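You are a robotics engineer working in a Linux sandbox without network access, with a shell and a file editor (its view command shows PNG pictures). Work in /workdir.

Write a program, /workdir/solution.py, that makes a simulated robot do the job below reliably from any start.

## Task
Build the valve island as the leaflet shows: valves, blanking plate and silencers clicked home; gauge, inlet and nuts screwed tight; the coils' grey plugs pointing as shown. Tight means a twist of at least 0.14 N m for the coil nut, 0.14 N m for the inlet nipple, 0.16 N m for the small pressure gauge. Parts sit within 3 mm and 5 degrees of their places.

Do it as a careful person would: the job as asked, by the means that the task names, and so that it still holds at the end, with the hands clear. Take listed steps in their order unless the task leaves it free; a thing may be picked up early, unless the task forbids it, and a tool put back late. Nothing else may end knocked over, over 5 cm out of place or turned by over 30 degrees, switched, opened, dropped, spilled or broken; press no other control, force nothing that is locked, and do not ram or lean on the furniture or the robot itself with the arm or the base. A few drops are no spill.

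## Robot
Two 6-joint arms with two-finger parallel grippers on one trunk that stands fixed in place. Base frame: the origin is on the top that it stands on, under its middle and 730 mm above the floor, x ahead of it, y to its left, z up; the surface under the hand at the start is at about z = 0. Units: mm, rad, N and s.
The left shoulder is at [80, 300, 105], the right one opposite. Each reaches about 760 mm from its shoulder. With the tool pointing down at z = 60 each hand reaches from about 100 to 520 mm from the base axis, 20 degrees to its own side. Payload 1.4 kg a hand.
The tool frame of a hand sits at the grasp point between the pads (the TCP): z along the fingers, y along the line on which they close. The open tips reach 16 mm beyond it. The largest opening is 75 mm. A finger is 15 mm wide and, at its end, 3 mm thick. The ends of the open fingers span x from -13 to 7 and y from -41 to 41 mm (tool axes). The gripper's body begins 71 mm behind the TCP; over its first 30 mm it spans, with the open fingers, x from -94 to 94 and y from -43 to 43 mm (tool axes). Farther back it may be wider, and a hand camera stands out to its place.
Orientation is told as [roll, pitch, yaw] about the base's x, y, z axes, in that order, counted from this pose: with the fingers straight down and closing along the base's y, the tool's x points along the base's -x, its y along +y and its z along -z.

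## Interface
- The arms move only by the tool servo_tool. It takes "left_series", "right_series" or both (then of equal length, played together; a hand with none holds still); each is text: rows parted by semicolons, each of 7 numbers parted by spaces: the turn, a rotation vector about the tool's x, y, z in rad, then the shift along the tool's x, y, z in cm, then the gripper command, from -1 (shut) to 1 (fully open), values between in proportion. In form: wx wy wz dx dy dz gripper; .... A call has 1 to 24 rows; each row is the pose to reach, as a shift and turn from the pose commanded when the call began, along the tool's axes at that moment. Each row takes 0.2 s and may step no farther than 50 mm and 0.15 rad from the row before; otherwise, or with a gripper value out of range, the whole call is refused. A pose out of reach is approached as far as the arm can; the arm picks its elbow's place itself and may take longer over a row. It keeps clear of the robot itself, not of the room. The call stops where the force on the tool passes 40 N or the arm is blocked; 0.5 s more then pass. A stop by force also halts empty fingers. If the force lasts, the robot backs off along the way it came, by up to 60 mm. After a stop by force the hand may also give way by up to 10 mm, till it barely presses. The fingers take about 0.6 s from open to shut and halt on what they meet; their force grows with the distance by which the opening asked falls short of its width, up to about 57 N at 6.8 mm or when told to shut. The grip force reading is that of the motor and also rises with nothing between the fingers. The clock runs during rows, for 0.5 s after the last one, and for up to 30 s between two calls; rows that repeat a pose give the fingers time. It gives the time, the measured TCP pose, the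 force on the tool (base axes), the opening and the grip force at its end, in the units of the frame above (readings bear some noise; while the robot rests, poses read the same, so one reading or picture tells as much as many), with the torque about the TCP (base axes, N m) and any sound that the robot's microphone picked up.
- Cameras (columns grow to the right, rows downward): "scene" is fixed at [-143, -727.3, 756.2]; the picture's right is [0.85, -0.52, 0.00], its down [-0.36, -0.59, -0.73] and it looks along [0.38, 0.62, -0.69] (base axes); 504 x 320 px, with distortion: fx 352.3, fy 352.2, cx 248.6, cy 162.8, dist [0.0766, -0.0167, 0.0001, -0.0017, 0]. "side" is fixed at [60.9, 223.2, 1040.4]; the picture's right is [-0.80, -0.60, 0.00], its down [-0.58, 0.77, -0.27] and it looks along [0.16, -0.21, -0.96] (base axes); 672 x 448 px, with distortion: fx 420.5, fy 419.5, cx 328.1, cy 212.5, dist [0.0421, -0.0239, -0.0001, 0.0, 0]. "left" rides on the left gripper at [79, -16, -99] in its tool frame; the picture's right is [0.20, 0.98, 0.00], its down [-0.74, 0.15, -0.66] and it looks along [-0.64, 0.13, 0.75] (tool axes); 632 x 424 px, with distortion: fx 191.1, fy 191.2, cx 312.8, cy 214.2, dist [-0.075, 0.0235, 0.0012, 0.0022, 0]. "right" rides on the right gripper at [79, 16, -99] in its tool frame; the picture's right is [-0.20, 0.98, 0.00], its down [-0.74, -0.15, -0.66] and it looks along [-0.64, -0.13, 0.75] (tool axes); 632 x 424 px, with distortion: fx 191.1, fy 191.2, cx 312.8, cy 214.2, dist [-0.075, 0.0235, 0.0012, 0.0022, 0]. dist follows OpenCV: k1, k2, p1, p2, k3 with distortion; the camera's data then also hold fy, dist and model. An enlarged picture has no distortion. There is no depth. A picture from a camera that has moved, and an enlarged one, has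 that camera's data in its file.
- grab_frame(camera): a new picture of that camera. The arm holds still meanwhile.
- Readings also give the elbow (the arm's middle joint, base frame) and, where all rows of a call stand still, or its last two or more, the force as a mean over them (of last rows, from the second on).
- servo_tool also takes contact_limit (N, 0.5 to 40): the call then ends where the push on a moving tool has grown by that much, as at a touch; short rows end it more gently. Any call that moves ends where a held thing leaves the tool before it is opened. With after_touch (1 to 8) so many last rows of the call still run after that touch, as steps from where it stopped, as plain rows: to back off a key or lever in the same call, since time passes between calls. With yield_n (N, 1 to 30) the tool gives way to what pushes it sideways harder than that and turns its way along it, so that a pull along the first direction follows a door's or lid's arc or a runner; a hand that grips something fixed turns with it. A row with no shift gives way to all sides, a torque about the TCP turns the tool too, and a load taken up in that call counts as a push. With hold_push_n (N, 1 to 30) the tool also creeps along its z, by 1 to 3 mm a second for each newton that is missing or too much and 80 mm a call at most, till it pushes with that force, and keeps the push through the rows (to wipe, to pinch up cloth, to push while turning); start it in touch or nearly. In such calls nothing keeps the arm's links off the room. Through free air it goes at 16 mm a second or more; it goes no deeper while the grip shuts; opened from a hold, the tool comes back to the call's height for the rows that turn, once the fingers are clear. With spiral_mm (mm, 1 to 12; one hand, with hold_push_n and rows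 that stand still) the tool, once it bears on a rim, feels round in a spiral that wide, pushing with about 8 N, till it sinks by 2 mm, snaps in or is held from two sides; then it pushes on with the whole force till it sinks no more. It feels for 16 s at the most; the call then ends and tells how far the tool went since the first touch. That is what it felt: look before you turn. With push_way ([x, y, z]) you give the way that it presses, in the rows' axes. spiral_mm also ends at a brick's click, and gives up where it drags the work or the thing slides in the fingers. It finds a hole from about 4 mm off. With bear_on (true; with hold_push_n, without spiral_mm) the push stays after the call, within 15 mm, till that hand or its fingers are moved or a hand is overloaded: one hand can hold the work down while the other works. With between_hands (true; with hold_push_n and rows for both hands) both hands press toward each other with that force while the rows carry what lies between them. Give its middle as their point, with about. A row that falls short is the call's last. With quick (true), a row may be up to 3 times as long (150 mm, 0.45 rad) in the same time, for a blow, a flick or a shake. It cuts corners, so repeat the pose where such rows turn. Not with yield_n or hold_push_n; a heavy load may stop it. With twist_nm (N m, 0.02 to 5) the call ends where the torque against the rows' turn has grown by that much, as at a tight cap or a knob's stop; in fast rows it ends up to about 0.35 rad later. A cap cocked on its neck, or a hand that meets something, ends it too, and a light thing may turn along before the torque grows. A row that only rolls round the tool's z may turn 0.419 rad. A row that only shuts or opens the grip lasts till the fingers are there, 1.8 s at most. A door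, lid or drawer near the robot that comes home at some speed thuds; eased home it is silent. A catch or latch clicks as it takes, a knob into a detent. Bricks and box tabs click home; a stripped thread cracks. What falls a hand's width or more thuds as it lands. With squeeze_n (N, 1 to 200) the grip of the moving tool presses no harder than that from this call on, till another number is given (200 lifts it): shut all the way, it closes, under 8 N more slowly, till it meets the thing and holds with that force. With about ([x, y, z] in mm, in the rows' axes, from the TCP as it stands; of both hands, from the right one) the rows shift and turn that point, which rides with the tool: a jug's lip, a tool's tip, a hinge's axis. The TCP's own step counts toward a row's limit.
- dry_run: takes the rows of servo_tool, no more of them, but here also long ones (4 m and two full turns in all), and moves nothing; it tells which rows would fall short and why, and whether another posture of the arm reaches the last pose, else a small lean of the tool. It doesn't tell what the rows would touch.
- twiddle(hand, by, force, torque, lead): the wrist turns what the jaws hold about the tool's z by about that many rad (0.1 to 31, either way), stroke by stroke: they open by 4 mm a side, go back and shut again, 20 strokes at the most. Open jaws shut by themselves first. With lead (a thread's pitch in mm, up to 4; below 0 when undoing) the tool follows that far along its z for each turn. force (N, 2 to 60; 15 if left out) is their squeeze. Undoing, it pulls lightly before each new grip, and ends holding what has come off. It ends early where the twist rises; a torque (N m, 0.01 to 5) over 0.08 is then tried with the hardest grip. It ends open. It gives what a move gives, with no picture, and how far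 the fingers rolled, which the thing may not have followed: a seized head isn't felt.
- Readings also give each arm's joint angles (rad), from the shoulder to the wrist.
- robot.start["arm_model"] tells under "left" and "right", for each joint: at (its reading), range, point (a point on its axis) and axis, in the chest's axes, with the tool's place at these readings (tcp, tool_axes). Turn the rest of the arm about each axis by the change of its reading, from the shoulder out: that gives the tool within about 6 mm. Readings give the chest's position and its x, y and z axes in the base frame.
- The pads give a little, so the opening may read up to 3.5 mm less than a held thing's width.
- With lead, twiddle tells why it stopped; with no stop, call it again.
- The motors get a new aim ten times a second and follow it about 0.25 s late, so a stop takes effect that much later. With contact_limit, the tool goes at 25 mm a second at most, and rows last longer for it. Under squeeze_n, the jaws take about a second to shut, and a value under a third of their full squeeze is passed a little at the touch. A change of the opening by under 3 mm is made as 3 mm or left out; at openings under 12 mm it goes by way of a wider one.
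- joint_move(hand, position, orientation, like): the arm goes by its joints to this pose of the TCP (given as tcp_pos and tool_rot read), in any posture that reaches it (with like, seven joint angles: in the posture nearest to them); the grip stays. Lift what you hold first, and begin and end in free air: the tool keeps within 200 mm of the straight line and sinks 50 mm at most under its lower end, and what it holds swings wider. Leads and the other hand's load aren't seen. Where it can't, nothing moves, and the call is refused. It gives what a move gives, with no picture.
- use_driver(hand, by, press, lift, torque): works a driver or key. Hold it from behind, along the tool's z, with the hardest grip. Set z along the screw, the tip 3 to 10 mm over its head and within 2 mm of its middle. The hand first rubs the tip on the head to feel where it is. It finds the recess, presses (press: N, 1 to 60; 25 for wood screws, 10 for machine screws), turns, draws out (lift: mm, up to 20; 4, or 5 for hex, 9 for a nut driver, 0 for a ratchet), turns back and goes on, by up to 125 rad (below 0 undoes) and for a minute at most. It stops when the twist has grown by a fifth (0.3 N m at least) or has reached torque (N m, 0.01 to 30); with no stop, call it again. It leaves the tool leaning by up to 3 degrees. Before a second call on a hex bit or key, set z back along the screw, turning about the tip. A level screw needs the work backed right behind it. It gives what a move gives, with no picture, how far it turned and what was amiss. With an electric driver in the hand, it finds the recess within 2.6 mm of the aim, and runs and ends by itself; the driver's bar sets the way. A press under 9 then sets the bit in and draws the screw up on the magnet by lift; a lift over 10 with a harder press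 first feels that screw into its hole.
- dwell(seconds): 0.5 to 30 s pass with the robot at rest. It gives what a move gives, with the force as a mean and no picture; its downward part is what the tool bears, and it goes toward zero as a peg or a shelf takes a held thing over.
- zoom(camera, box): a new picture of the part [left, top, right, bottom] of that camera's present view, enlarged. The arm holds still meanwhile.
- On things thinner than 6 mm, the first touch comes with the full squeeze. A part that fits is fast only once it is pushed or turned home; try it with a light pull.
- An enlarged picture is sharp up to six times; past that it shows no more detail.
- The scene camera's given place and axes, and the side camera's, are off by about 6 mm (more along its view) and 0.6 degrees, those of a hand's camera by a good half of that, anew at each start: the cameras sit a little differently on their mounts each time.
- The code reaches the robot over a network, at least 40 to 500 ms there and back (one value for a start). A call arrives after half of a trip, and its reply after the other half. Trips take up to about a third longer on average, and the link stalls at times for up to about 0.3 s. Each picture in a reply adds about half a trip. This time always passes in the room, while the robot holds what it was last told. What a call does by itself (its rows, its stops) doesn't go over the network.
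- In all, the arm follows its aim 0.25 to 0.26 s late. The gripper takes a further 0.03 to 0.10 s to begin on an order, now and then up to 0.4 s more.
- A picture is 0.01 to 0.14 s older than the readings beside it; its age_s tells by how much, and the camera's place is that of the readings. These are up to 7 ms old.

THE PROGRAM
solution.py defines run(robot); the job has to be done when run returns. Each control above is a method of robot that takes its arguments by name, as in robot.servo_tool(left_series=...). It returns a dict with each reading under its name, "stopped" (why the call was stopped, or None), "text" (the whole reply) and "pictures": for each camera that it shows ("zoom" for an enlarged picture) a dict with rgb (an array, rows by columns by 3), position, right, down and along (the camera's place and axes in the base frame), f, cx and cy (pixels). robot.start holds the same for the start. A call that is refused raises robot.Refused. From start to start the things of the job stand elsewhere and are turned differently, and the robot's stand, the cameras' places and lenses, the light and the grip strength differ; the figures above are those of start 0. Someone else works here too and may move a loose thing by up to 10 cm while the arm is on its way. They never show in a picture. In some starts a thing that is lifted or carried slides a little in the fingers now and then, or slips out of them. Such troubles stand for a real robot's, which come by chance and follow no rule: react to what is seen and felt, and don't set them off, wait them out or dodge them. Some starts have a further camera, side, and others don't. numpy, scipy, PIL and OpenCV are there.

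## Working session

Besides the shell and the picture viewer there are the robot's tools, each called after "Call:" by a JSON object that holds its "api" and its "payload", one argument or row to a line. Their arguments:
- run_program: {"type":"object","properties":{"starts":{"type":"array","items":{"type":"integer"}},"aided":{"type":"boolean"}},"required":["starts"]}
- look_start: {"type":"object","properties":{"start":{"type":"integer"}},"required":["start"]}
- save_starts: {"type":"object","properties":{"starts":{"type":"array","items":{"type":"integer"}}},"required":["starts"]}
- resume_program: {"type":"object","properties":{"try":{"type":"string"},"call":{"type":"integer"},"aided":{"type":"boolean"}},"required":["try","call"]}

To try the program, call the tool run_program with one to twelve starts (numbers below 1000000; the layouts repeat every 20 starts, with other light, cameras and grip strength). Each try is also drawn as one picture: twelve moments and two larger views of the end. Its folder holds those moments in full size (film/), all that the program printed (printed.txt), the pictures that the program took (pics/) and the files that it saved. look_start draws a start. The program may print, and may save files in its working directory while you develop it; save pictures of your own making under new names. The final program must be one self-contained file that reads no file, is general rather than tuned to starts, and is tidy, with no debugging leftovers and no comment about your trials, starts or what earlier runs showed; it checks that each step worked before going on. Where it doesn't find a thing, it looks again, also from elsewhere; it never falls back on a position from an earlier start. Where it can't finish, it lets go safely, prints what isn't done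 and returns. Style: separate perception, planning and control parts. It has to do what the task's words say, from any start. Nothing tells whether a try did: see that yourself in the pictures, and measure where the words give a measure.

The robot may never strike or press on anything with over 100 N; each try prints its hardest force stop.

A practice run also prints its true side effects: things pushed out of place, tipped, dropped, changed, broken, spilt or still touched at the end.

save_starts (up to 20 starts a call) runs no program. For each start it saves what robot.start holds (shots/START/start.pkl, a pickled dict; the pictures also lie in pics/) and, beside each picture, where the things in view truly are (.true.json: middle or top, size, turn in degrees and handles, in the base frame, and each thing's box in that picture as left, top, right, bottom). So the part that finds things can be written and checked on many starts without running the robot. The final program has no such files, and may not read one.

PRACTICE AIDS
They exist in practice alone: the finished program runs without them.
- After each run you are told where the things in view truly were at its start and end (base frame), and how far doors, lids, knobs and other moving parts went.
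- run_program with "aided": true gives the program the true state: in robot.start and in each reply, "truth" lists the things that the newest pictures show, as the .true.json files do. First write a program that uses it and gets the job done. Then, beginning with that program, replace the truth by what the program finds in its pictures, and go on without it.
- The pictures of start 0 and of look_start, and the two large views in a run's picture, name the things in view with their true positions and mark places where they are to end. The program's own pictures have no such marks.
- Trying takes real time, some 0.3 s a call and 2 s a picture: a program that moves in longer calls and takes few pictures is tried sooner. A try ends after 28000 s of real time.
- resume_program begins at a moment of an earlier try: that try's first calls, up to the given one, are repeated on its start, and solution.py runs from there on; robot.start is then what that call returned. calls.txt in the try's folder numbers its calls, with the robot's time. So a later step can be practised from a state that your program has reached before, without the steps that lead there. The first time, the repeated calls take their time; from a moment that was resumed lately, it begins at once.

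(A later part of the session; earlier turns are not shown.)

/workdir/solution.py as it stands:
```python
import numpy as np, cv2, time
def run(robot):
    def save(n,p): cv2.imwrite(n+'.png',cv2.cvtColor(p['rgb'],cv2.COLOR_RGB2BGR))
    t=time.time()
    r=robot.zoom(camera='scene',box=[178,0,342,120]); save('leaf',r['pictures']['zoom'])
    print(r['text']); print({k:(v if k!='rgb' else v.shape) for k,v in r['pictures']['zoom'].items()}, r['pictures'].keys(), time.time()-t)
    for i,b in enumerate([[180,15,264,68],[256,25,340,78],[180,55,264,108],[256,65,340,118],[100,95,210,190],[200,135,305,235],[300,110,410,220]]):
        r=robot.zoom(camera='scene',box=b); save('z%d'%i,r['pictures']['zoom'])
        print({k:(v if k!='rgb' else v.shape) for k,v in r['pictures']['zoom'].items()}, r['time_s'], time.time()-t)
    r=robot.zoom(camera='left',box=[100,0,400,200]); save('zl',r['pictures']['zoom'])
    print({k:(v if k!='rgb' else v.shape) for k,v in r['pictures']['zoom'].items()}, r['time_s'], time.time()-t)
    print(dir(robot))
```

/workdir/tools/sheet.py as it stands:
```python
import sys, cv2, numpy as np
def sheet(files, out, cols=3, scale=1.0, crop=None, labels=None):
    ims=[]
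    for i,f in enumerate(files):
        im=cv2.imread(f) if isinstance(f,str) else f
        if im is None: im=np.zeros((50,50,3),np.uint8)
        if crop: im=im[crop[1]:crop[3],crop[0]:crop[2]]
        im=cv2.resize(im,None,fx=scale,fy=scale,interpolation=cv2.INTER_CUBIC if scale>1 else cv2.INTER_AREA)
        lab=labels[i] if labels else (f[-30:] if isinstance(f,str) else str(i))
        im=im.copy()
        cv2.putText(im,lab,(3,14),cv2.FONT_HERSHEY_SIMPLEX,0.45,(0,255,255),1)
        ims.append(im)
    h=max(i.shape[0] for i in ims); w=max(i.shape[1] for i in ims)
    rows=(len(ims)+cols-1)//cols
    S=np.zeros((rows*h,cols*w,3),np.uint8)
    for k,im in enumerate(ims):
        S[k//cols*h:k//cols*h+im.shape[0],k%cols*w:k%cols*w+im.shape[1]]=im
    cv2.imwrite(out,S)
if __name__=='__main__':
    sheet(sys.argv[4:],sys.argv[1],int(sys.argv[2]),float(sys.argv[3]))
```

Call:
{"api": "run_program", "payload": {
  "starts": [19]
}}

```text
start 19: the program crashed; ended at 0 s after 2 calls; force stops 0; side effects: none; picture: runs/002_start19/film.png
truly, at the start (base frame, mm): valve manifold middle [285.0, -107.0, 20.0], turned -125.0 degrees; solenoid coil middle [495.0, 139.0, 23.0], turned -77.0 degrees; solenoid coil middle [526.0, 305.0, 12.0], turned -55.0 degrees; solenoid coil middle [347.0, 273.0, 23.0], turned -171.0 degrees; blue valve middle [309.0, 94.0, 22.0], turned -104.0 degrees; coil nut middle [284.0, -387.0, 15.0], turned -170.0 degrees; red valve middle [277.0, 293.0, 22.0], turned -18.0 degrees; coil nut middle [268.0, -328.0, 15.0], turned 45.0 degrees; green valve middle [320.0, 215.0, 43.0], turned -90.0 degrees; coil nut middle [443.0, -538.0, 11.0], turned -40.0 degrees; blanking plate middle [474.0, -384.0, 17.0],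 turned -25.0 degrees; silencer middle [295.0, -500.0, 17.0], turned 88.0 degrees; silencer middle [349.0, -353.0, 17.0], turned -118.0 degrees; inlet nipple middle [390.0, -338.0, 19.0], turned -145.0 degrees; small pressure gauge middle [488.0, -474.0, 27.0], turned 167.0 degrees; valve board middle [365.0, 215.0, 10.0], turned -90.0 degrees
truly, at the end (base frame, mm): valve manifold middle [285.0, -107.0, 20.0], turned -125.0 degrees; solenoid coil middle [495.0, 139.0, 23.0], turned -77.0 degrees; solenoid coil middle [526.0, 305.0, 12.0], turned -55.0 degrees; solenoid coil middle [347.0, 273.0, 23.0], turned -171.0 degrees; blue valve middle [309.0, 94.0, 22.0], turned -104.0 degrees; coil nut middle [284.0, -387.0, 15.0], turned -170.0 degrees; red valve middle [277.0, 293.0, 22.0], turned -18.0 degrees; coil nut middle [268.0, -328.0, 15.0], turned 45.0 degrees; green valve middle [320.0, 215.0, 43.0], turned -90.0 degrees; coil nut middle [443.0, -538.0, 11.0], turned -40.0 degrees; blanking plate middle [474.0, -384.0, 17.0], turned -25.0 degrees; silencer middle [295.0, -500.0, 17.0], turned 88.0 degrees; silencer middle [349.0, -353.0, 17.0], turned -118.0 degrees; inlet nipple middle [390.0, -338.0, 19.0], turned -145.0 degrees; small pressure gauge middle [488.0, -474.0, 27.0], turned 167.0 degrees; valve board middle [365.0, 215.0, 10.0], turned -90.0 degrees
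2.70 times; it has an f, cx and cy of its own
{'position': array([  -9.4, -155. , 1111.5]), 'right': array([ 0.1845, -0.9828,  0.    ]), 'down': array([-0.9331, -0.1752, -0.3139]), 'along': array([ 0.3085,  0.0579, -0.9495]), 'f': 1028.6, 'cx': 221.2, 'cy': 433.9, 'age_s': 0.025, 'rgb': (319, 504, 3)} dict_keys(['zoom']) 0.2934532165527344
Traceback (most recent call last):
  File "solution.py", line 9, in run
    print({k:(v if k!='rgb' else v.shape) for k,v in r['pictures']['zoom'].items()}, r['time_s'], time.time()-t)
                                                                                     ~^^^^^^^^^^
KeyError: 'time_s'
```

```bash
cd /workdir; sed -i "s/, r\['time_s'\], /, /" solution.py; ls -R runs/002_start19; cat runs/002_start19/printed.txt runs/002_start19/calls.txt
```

```text
runs/002_start19:
calls.txt
film
film.png
leaf.png
pics
printed.txt
solution.py
z0.png

runs/002_start19/film:
00_0s.png
01_0s.png
02_0s.png
03_0s.png
04_0s.png
05_0s.png
06_0s.png
07_0s.png
08_0s.png
09_0s.png
10_0s.png
11_0s.png

runs/002_start19/pics:
000_left.json
000_left.png
000_right.json
000_right.png
000_scene.json
000_scene.png
000_side.json
000_side.png
001_zoom.json
001_zoom.png
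002_zoom.json
002_zoom.png
2.70 times; it has an f, cx and cy of its own
{'position': array([  -9.4, -155. , 1111.5]), 'right': array([ 0.1845, -0.9828,  0.    ]), 'down': array([-0.9331, -0.1752, -0.3139]), 'along': array([ 0.3085,  0.0579, -0.9495]), 'f': 1028.6, 'cx': 221.2, 'cy': 433.9, 'age_s': 0.025, 'rgb': (319, 504, 3)} dict_keys(['zoom']) 0.2934532165527344
Traceback (most recent call last):
  File "solution.py", line 9, in run
    print({k:(v if k!='rgb' else v.shape) for k,v in r['pictures']['zoom'].items()}, r['time_s'], time.time()-t)
                                                                                     ~^^^^^^^^^^
KeyError: 'time_s'
1 0.1 s zoom
2 0.2 s zoom
```

Call:
{"api": "run_program", "payload": {
  "starts": [19]
}}

```text
start 19: the program ran to its end; ended at 1 s after 9 calls; force stops 0; side effects: none; picture: runs/003_start19/film.png
truly, at the start (base frame, mm): valve manifold middle [285.0, -107.0, 20.0], turned -125.0 degrees; solenoid coil middle [495.0, 139.0, 23.0], turned -77.0 degrees; solenoid coil middle [526.0, 305.0, 12.0], turned -55.0 degrees; solenoid coil middle [347.0, 273.0, 23.0], turned -171.0 degrees; blue valve middle [309.0, 94.0, 22.0], turned -104.0 degrees; coil nut middle [284.0, -387.0, 15.0], turned -170.0 degrees; red valve middle [277.0, 293.0, 22.0], turned -18.0 degrees; coil nut middle [268.0, -328.0, 15.0], turned 45.0 degrees; green valve middle [320.0, 215.0, 43.0], turned -90.0 degrees; coil nut middle [443.0, -538.0, 11.0], turned -40.0 degrees; blanking plate middle [474.0, -384.0, 17.0], turned -25.0 degrees; silencer middle [295.0, -500.0, 17.0], turned 88.0 degrees; silencer middle [349.0, -353.0, 17.0], turned -118.0 degrees; inlet nipple middle [390.0, -338.0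, 19.0], turned -145.0 degrees; small pressure gauge middle [488.0, -474.0, 27.0], turned 167.0 degrees; valve board middle [365.0, 215.0, 10.0], turned -90.0 degrees
truly, at the end (base frame, mm): valve manifold middle [285.0, -107.0, 20.0], turned -125.0 degrees; solenoid coil middle [495.0, 139.0, 23.0], turned -77.0 degrees; solenoid coil middle [526.0, 305.0, 12.0], turned -55.0 degrees; solenoid coil middle [347.0, 273.0, 23.0], turned -171.0 degrees; blue valve middle [309.0, 94.0, 22.0], turned -104.0 degrees; coil nut middle [284.0, -387.0, 15.0], turned -170.0 degrees; red valve middle [277.0, 293.0, 22.0], turned -18.0 degrees; coil nut middle [268.0, -328.0, 15.0], turned 45.0 degrees; green valve middle [320.0, 215.0, 43.0], turned -90.0 degrees; coil nut middle [443.0, -538.0, 11.0], turned -40.0 degrees; blanking plate middle [474.0, -384.0, 17.0], turned -25.0 degrees; silencer middle [295.0, -500.0, 17.0], turned 88.0 degrees; silencer middle [349.0, -353.0, 17.0], turned -118.0 degrees; inlet nipple middle [390.0, -338.0, 19.0], turned -145.0 degrees; small pressure gauge middle [488.0, -474.0, 27.0], turned 167.0 degrees; valve board middle [365.0, 215.0, 10.0], turned -90.0 degrees
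5,  0.0579, -0.9495]), 'f': 2302.5, 'cx': 410.8, 'cy': 885.6, 'age_s': 0.041, 'rgb': (319, 504, 3)} 0.48544764518737793
{'position': array([  -9.4, -155. , 1111.5]), 'right': array([ 0.1845, -0.9828,  0.    ]), 'down': array([-0.9331, -0.1752, -0.3139]), 'along': array([ 0.3085,  0.0579, -0.9495]), 'f': 2302.5, 'cx': -44.9, 'cy': 826.5, 'age_s': 0.047, 'rgb': (319, 504, 3)} 0.6835696697235107
{'position': array([  -9.4, -155. , 1111.5]), 'right': array([ 0.1845, -0.9828,  0.    ]), 'down': array([-0.9331, -0.1752, -0.3139]), 'along': array([ 0.3085,  0.0579, -0.9495]), 'f': 2295.8, 'cx': 411.1, 'cy': 646.6, 'age_s': 0.043, 'rgb': (319, 504, 3)} 0.8871176242828369
{'position': array([  -9.4, -155. , 1111.5]), 'right': array([ 0.1845, -0.9828,  0.    ]), 'down': array([-0.9331, -0.1752, -0.3139]), 'along': array([ 0.3085,  0.0579, -0.9495]), 'f': 2298.1, 'cx': -44.8, 'cy': 587.5, 'age_s': 0.039, 'rgb': (319, 504, 3)} 1.0912158489227295
{'position': array([  -9.4, -155. , 1111.5]), 'right': array([ 0.1845, -0.9828,  0.    ]), 'down': array([-0.9331, -0.1752, -0.3139]), 'along': array([ 0.3085,  0.0579, -0.9495]), 'f': 1282.4, 'cx': 563.3, 'cy': 227.4, 'age_s': 0.036, 'rgb': (319, 504, 3)} 1.322878360748291
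{'position': array([  -9.4, -155. , 1111.5]), 'right': array([ 0.1845, -0.9828,  0.    ]), 'down': array([-0.9331, -0.1752, -0.3139]), 'along': array([ 0.3085,  0.0579, -0.9495]), 'f': 1217.1, 'cx': 239.4, 'cy': 88.8, 'age_s': 0.032, 'rgb': (319, 504, 3)} 1.5437605381011963
{'position': array([  -9.4, -155. , 1111.5]), 'right': array([ 0.1845, -0.9828,  0.    ]), 'down': array([-0.9331, -0.1752, -0.3139]), 'along': array([ 0.3085,  0.0579, -0.9495]), 'f': 1107.9, 'cx': -54.8, 'cy': 153.1, 'age_s': 0.018, 'rgb': (319, 504, 3)} 1.7668063640594482
{'position': array([319.5, 279.8, 217. ]), 'right': array([-0.2018,  0.9794, -0.0056]), 'down': array([0.7467, 0.1575, 0.6464]), 'along': array([ 0.6339,  0.1263, -0.7631]), 'f': 374.8, 'cx': 449.7, 'cy': 449.3, 'age_s': 0.046, 'rgb': (421, 632, 3)} 2.1008026599884033
['Refused', '__class__', '__delattr__', '__dict__', '__dir__', '__doc__', '__eq__', '__firstlineno__', '__format__', '__ge__', '__getattr__', '__getattribute__', '__getstate__', '__gt__', '__hash__', '__init__', '__init_subclass__', '__le__', '__lt__', '__module__', '__ne__', '__new__', '__reduce__', '__reduce_ex__', '__repr__', '__setattr__', '__sizeof__', '__static_attributes__', '__str__', '__subclasshook__', '__weakref__', '_answer', '_n', 'start']
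```

```bash
cd /workdir/runs/003_start19; python3 ../../tools/sheet.py ../../v/a.png 2 2 z0.png z1.png z2.png z3.png;  python3 ../../tools/sheet.py ../../v/b.png 2 1.5 z4.png z5.png z6.png zl.png
```

```text
(no output)
```

View /workdir/v/a.png

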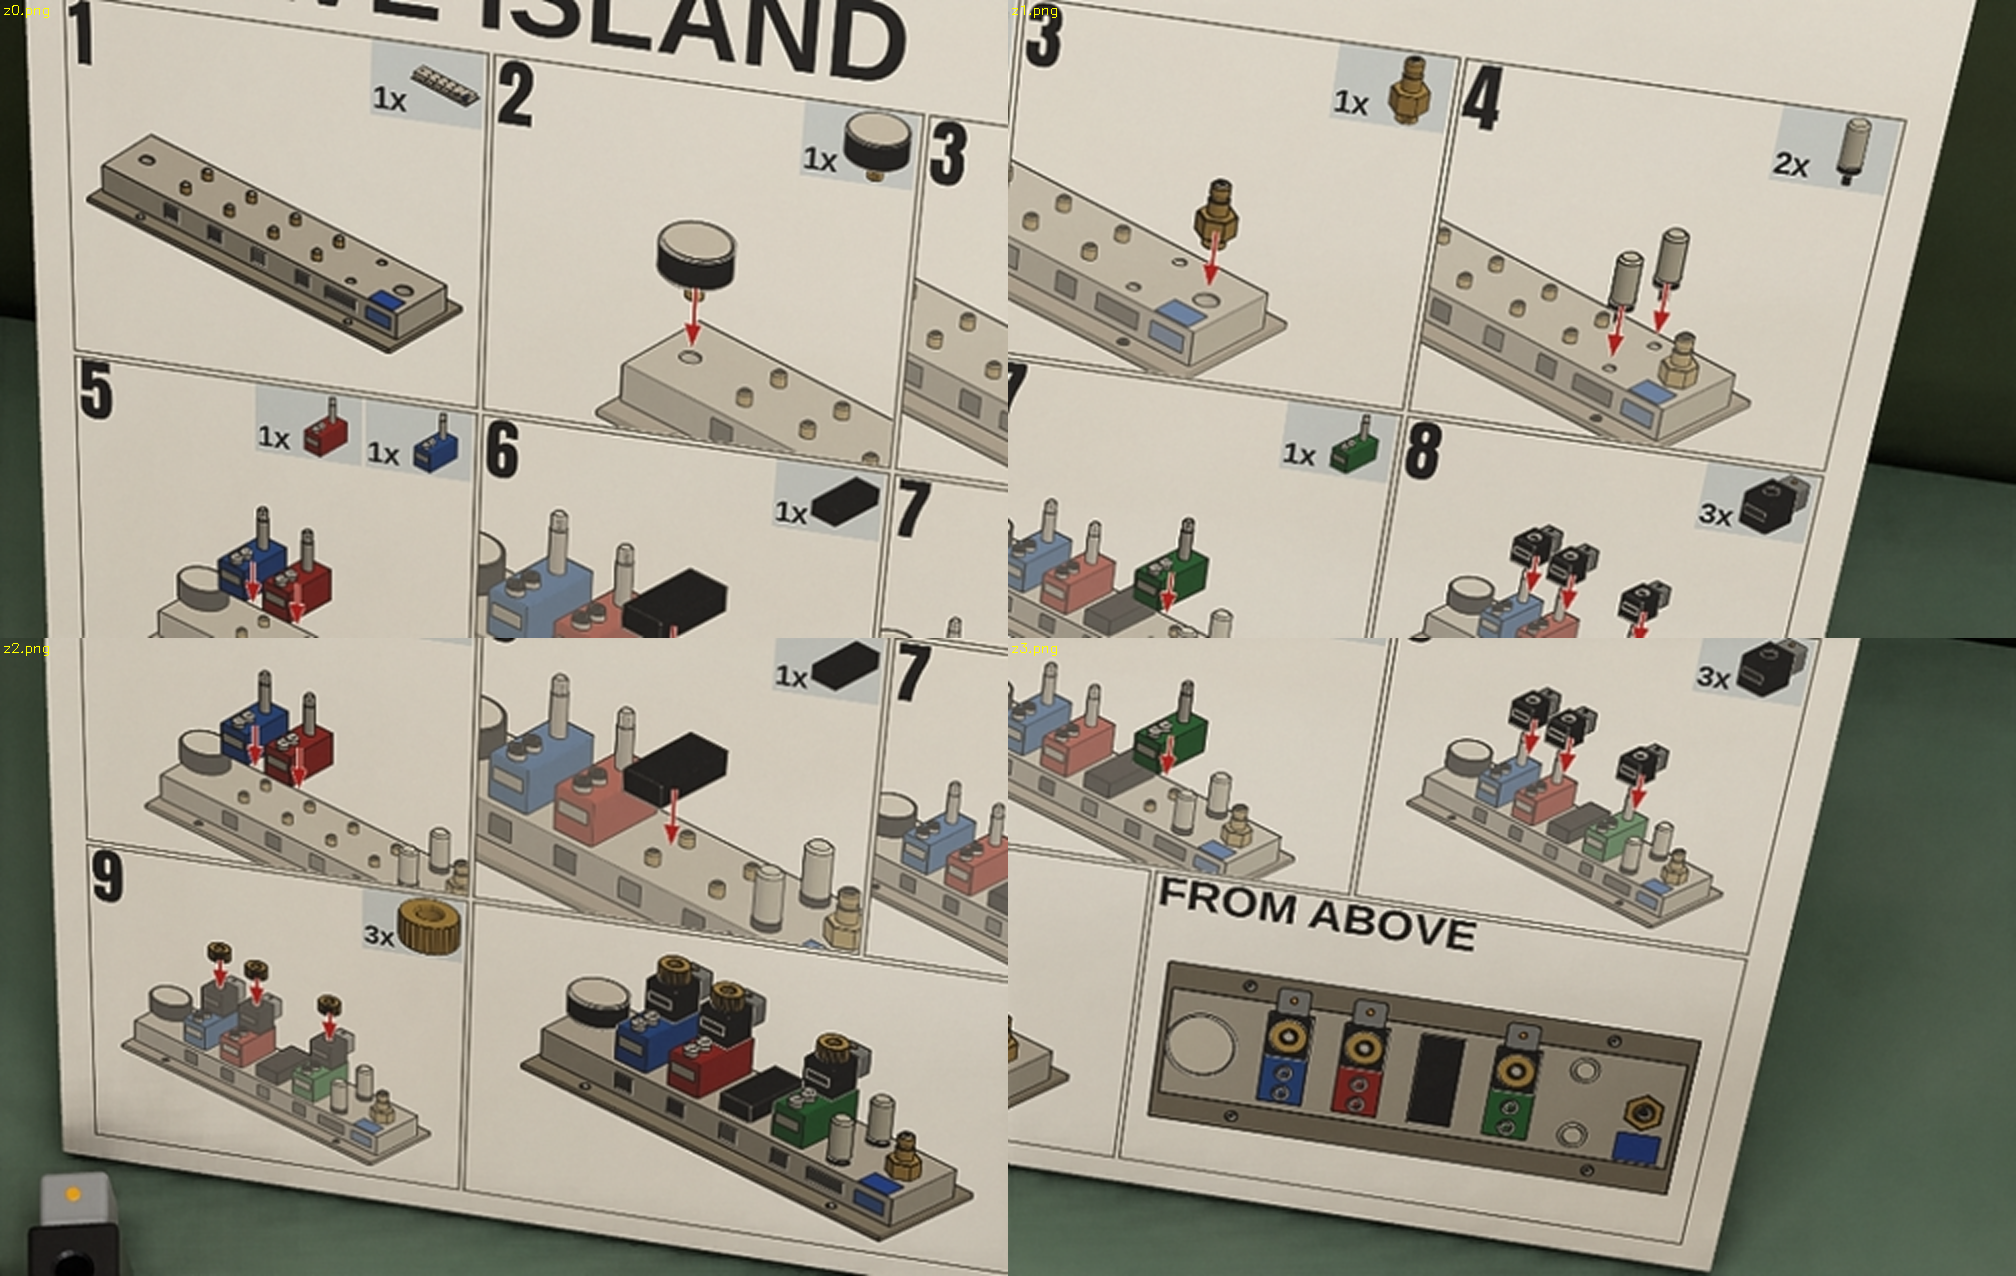

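View /workdir/v/b.png

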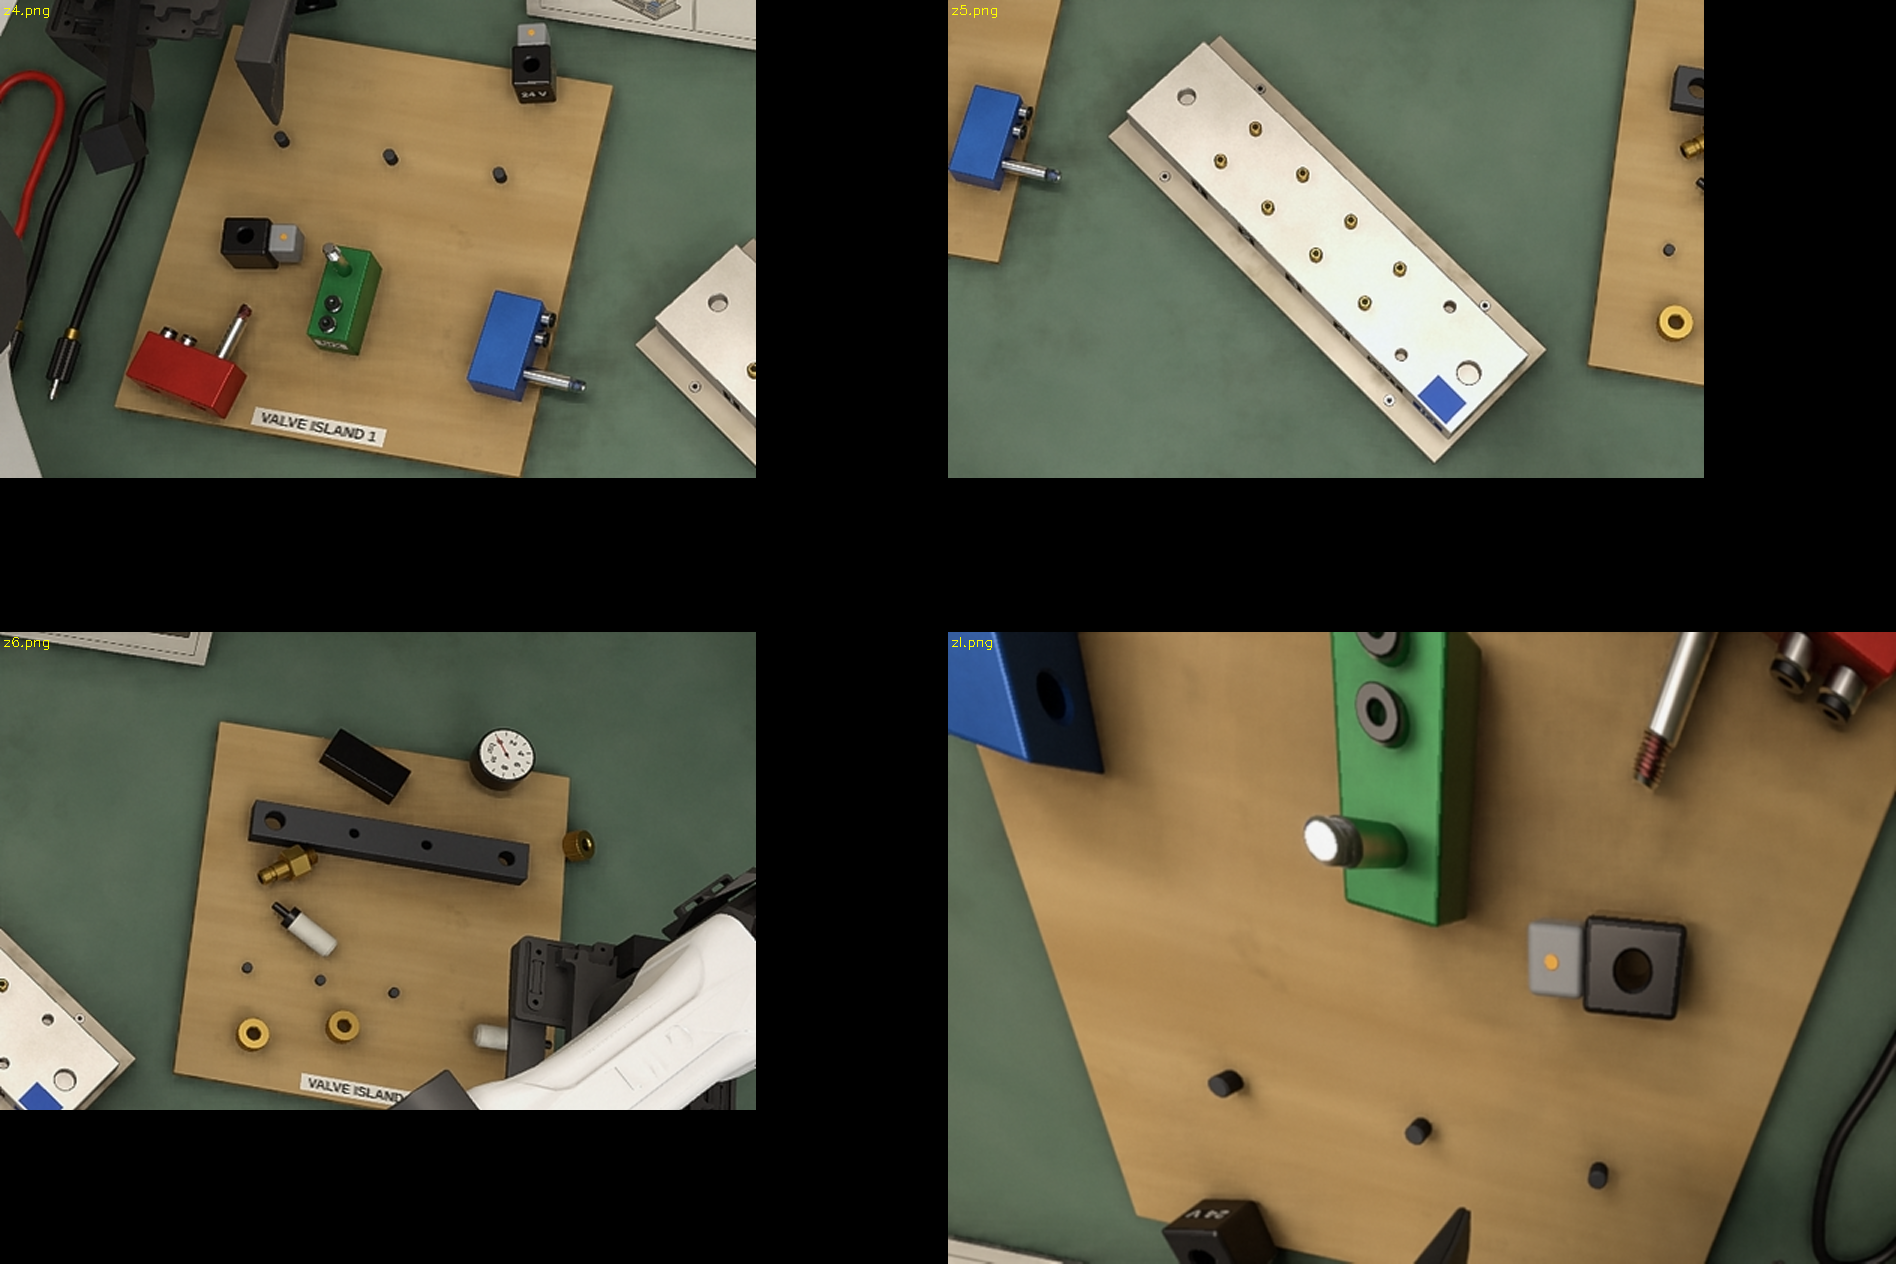

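View /workdir/runs/003_start19/film.png

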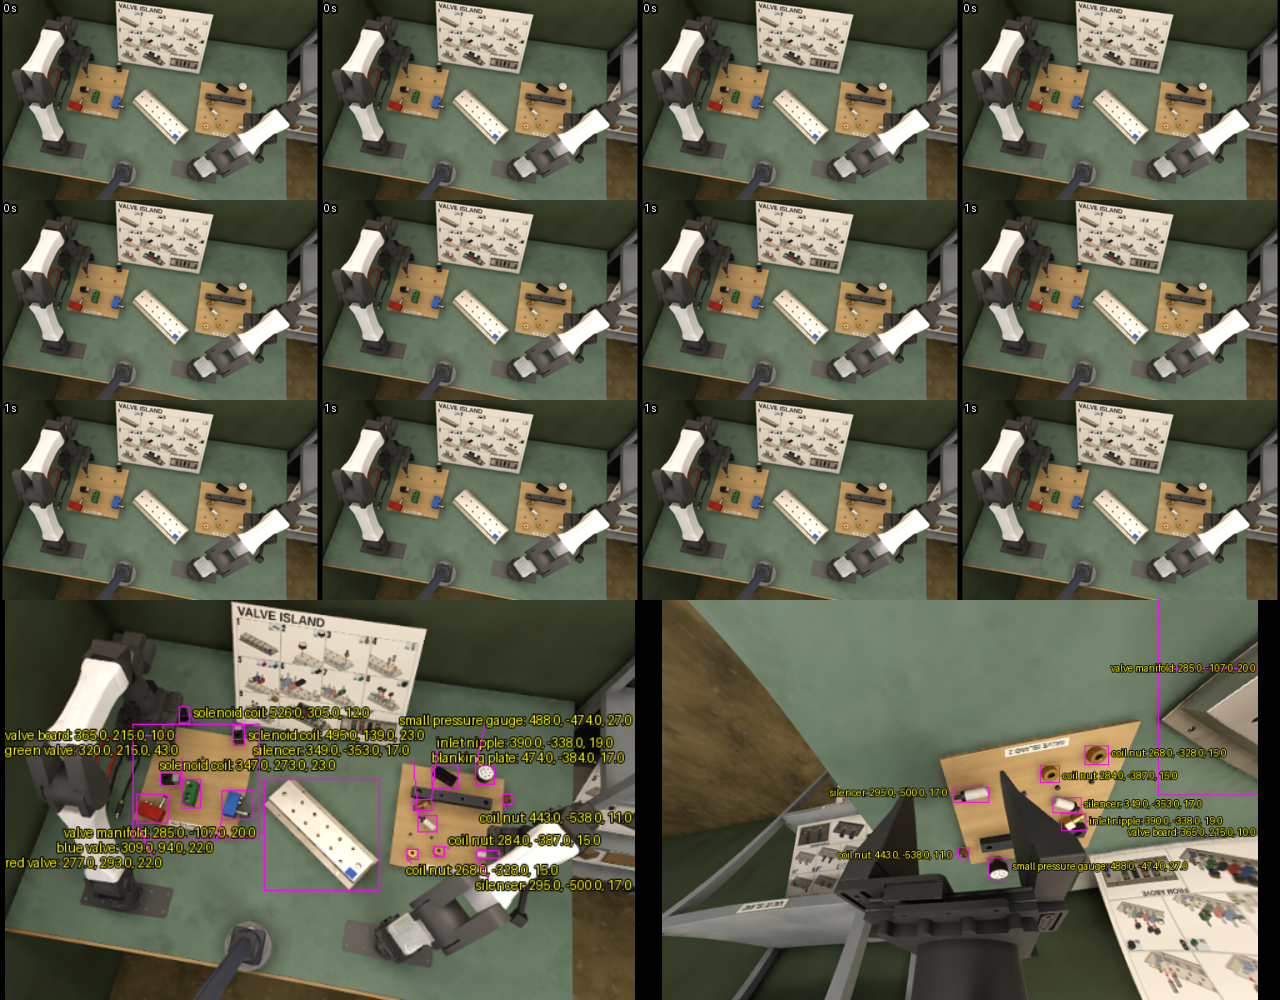

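```bash
cd /workdir; python3 tools/sheet.py v/a.png 4 0.75 $(for i in $(seq 0 19); do echo shots/$i/pics/000_side.png; done)
```

```text
(no output)
```

View /workdir/v/a.png

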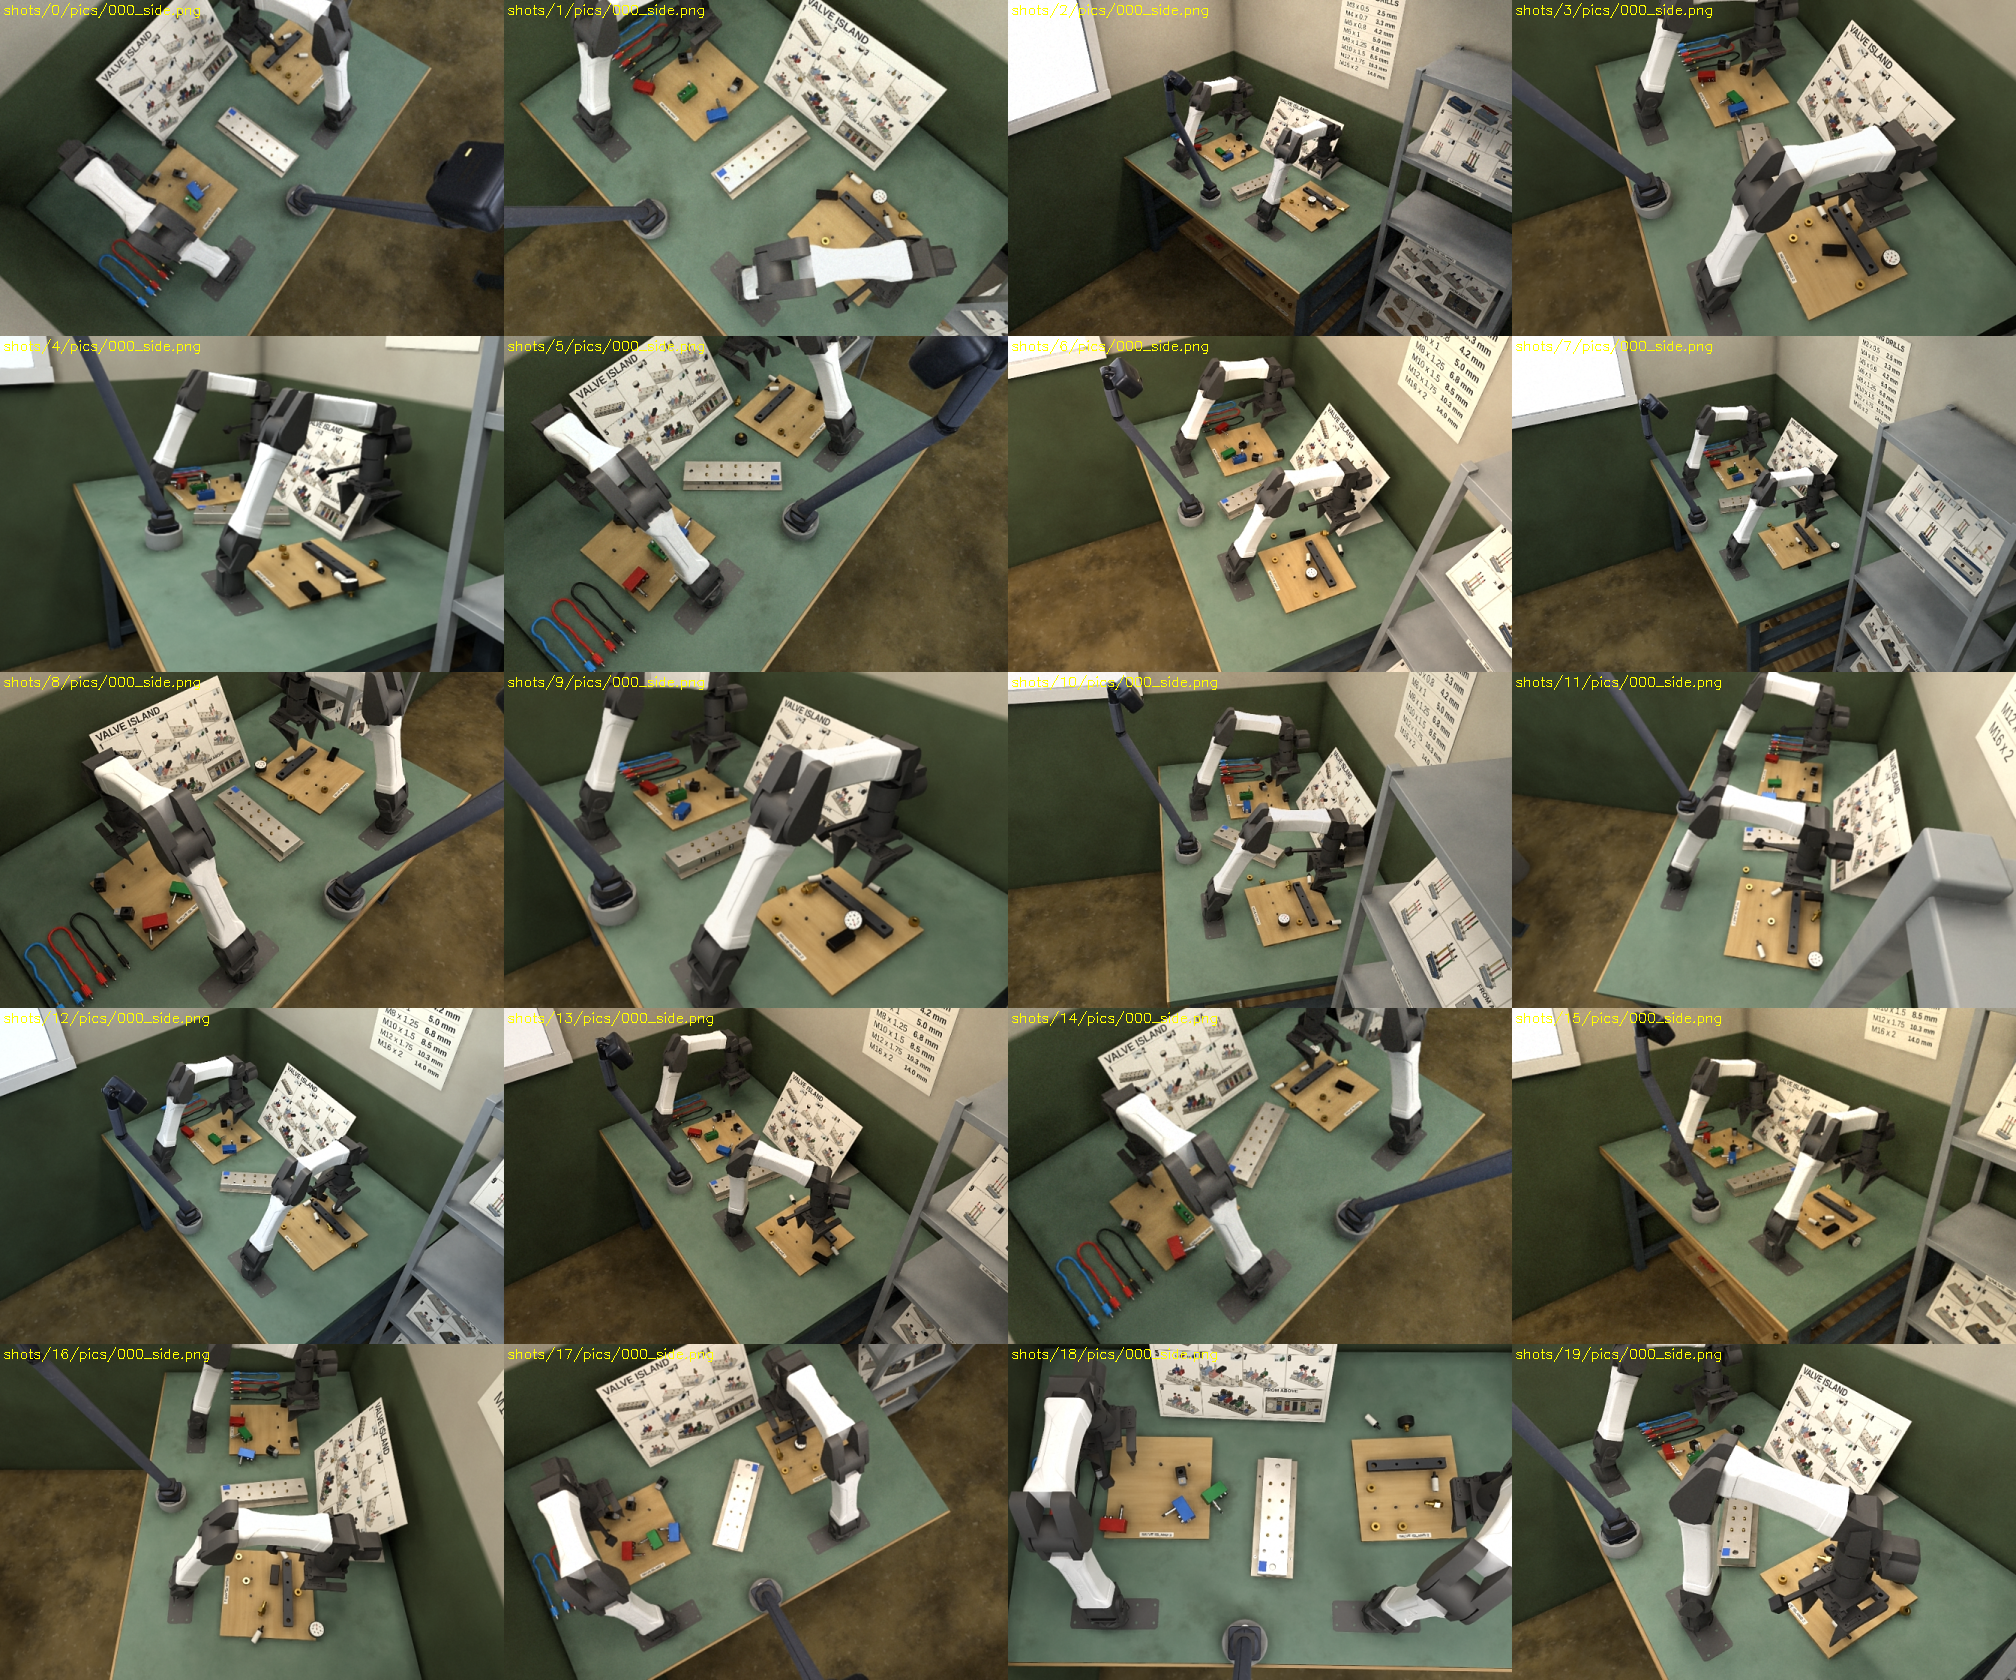

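```bash
cd /workdir; cat > solution.py <<'E'
import numpy as np, cv2, time, os
def run(robot):
    print(os.getcwd(), os.listdir('.'), os.path.exists('/workdir/tools'), os.cpu_count())
    def show(n,r,t):
        print('==',n,'real %.2f'%(time.time()-t), list(r.get('pictures',{}).keys()), r.get('stopped')); 
        print({k:r[k] for k in r if k.startswith('left') or k=='time_s'})
    t=time.time(); r=robot.servo_tool(left_series='0 0 0 0 0 -2 1'); show('up',r,t); print(r['text']); print(r.keys())
    for i in range(4):
        t=time.time(); r=robot.servo_tool(left_series='0 0 0 0.1 0 0 1'); show('1mm',r,t)
    t=time.time(); r=robot.dwell(seconds=5); show('dwell',r,t)
    t=time.time(); r=robot.servo_tool(left_series=';'.join('0 0 0 %f %f 0 1'%(0.3*i,-0.5*i) for i in range(1,25))); show('long',r,t)
    t=time.time(); r=robot.joint_move(hand='left',position=[300,100,160],orientation=[0,0,-0.7]); show('jm',r,t); print(r['text'][:300])
    t=time.time(); r=robot.grab_frame(camera='left'); show('grab',r,t); print(r['text'])
    t=time.time(); r=robot.dry_run(left_series='0 0 0 0 0 -20 1'); show('dry',r,t); print(r['text'])
    t=time.time(); r=robot.twiddle(hand='left',by=6,lead=1.0); show('tw',r,t); print(r['text'])
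    print(robot.start['truth'][:2])
E
```

```text
(no output)
```

Call:
{"api": "run_program", "payload": {
  "starts": [20],
  "aided": true
}}

```text
start 20: the program ran to its end; ended at 23 s after 11 calls; force stops 0; side effects: none; picture: runs/004_start20/film.png
truly, at the start (base frame, mm): valve manifold middle [238.0, -82.0, 20.0], turned -2.0 degrees; solenoid coil middle [421.0, 224.0, 23.0], turned -171.0 degrees; solenoid coil middle [364.0, 167.0, 23.0], turned 113.0 degrees; solenoid coil middle [463.0, 109.0, 17.0], turned -57.0 degrees; blue valve middle [285.0, 160.0, 22.0], turned -107.0 degrees; coil nut middle [292.0, -348.0, 15.0], turned 32.0 degrees; red valve middle [228.0, 312.0, 22.0], turned 82.0 degrees; coil nut middle [229.0, -306.0, 15.0], turned 176.0 degrees; green valve middle [270.0, 215.0, 43.0], turned -90.0 degrees; coil nut middle [337.0, -353.0, 15.0], turned 33.0 degrees; blanking plate middle [271.0, -516.0, 17.0], turned -153.0 degrees; silencer middle [395.0, -470.0, 17.0], turned 155.0 degrees; silencer middle [303.0, -441.0, 17.0], turned 134.0 degrees; inlet nipple middle [411.0, -292.0, 12.0], turned 42.0 degrees; small pressure gauge middle [430.0, -415.0, 27.0], turned 97.0 degrees; valve board middle [315.0, 215.0, 10.0], turned -90.0 degrees
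truly, at the end (base frame, mm): valve manifold middle [238.0, -82.0, 20.0], turned -2.0 degrees; solenoid coil middle [421.0, 224.0, 23.0], turned -171.0 degrees; solenoid coil middle [364.0, 167.0, 23.0], turned 113.0 degrees; solenoid coil middle [463.0, 109.0, 17.0], turned -57.0 degrees; blue valve middle [285.0, 160.0, 22.0], turned -107.0 degrees; coil nut middle [292.0, -348.0, 15.0], turned 32.0 degrees; red valve middle [228.0, 312.0, 22.0], turned 82.0 degrees; coil nut middle [229.0, -306.0, 15.0], turned 176.0 degrees; green valve middle [270.0, 215.0, 43.0], turned -90.0 degrees; coil nut middle [337.0, -353.0, 15.0], turned 33.0 degrees; blanking plate middle [271.0, -516.0, 17.0], turned -153.0 degrees; silencer middle [395.0, -470.0, 17.0], turned 155.0 degrees; silencer middle [303.0, -441.0, 17.0], turned 134.0 degrees; inlet nipple middle [411.0, -292.0, 12.0], turned 42.0 degrees; small pressure gauge middle [430.0, -415.0, 27.0], turned 97.0 degrees; fittings board middle [314.0, -417.0, 13.0], turned -96.0 degrees
93], 'left_contact_force': [-2.0, 1.3, -1.5], 'left_moment': [-0.03, -0.01, 0.01], 'left_finger_gap': 75.0, 'left_grip_force': 0.0, 'left_joint angles': [0.695, 0.333, 0.0, 1.29, 1.513, 1.567, 0.0], 'left_elbow': [142.0, 232.1, 354.2]}
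time_s: 16.3
left_tcp_pos: [298.9, 100.7, 160.7]
left_tool_rot: [-0.004, -0.004, -0.693]
left_contact_force: [-2.0, 1.3, -1.5]
left_moment: [-0.03, -0.01, 0.01]
left_finger_gap: 75.0
left_grip_force: 0.0
left_joint angles: [0.695, 0.333, 0.0, 1.29, 1.513, 1.567, 0.0]
left_elbow: [142.0, 232.1, 354.2
== grab real 0.41 ['left'] None
{}
taken
== dry real 0.09 [] None
{'left hand would fall short': 'row 1 (row 1: joint 4 at its end (1 is at the shoulder); short by 197.0 mm and 0.0 rad; no clear posture reaches the last pose from here)'}
left hand would fall short: row 1 (row 1: joint 4 at its end (1 is at the shoulder); short by 197.0 mm and 0.0 rad; no clear posture reaches the last pose from here)
== tw real 1.35 [] the jaws are shut, and hold nothing
{'time_s': 23.2, 'left_tcp_pos': [299.6, 100.0, 160.4], 'left_tool_rot': [-0.002, -0.004, -0.696], 'left_contact_force': [0.9, 0.3, 0.3], 'left_mean force': [0.04, 0.09, -0.03], 'left_moment': [-0.02, 0.02, -0.01], 'left_finger_gap': 0.8, 'left_grip_force': 0.1, 'left_joint angles': [0.695, 0.337, 0.0, 1.288, 1.513, 1.569, -0.002], 'left_elbow': [141.9, 231.0, 354.0]}
time_s: 23.2
left_tcp_pos: [299.6, 100.0, 160.4]
left_tool_rot: [-0.002, -0.004, -0.696]
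left_contact_force: [0.9, 0.3, 0.3]
left_mean force: [0.04, 0.09, -0.03]
left_moment: [-0.02, 0.02, -0.01]
left_finger_gap: 0.8
left_grip_force: 0.1
left_joint angles: [0.695, 0.337, 0.0, 1.288, 1.513, 1.569, -0.002]
left_elbow: [141.9, 231.0, 354.0]
right_tcp_pos: [398.6, -295.7, 126.8]
right_tool_rot: [0.005, 0.019, 0.002]
right_contact_force: [0.1, -1.2, -0.3]
right_mean force: [-0.18, 0.03, 0.05]
right_moment: [0.01, -0.02, 0.01]
right_finger_gap: 75.0
right_grip_force: 0.0
right_joint angles: [0.009, 0.456, 0.0, 1.26, 1.445, 1.566, 0.007]
right_elbow: [196.0, -298.9, 341.9]
chest position: [-0.0, -0.0, 105.1]
chest axes: [[1.0, 0.0, 0.0], [0.0, 1.0, 0.0], [0.0, 0.0, 1.0]]
fingers rolled: 0.0
strokes: 0
stopped: the jaws are shut, and hold nothing
[{'name': 'valve manifold', 'centre': [238.0, -82.0, 20.0], 'size': [292.0, 100.0, 40.0], 'yaw': -2.0, 'tilt': 0, 'foot_top_z': [0.0, 40.0]}, {'name': 'solenoid coil', 'centre': [421.0, 224.0, 23.0], 'size': [24.0, 44.0, 28.0], 'yaw': -171.0, 'tilt': 0, 'foot_top_z': [9.0, 37.0]}]
```

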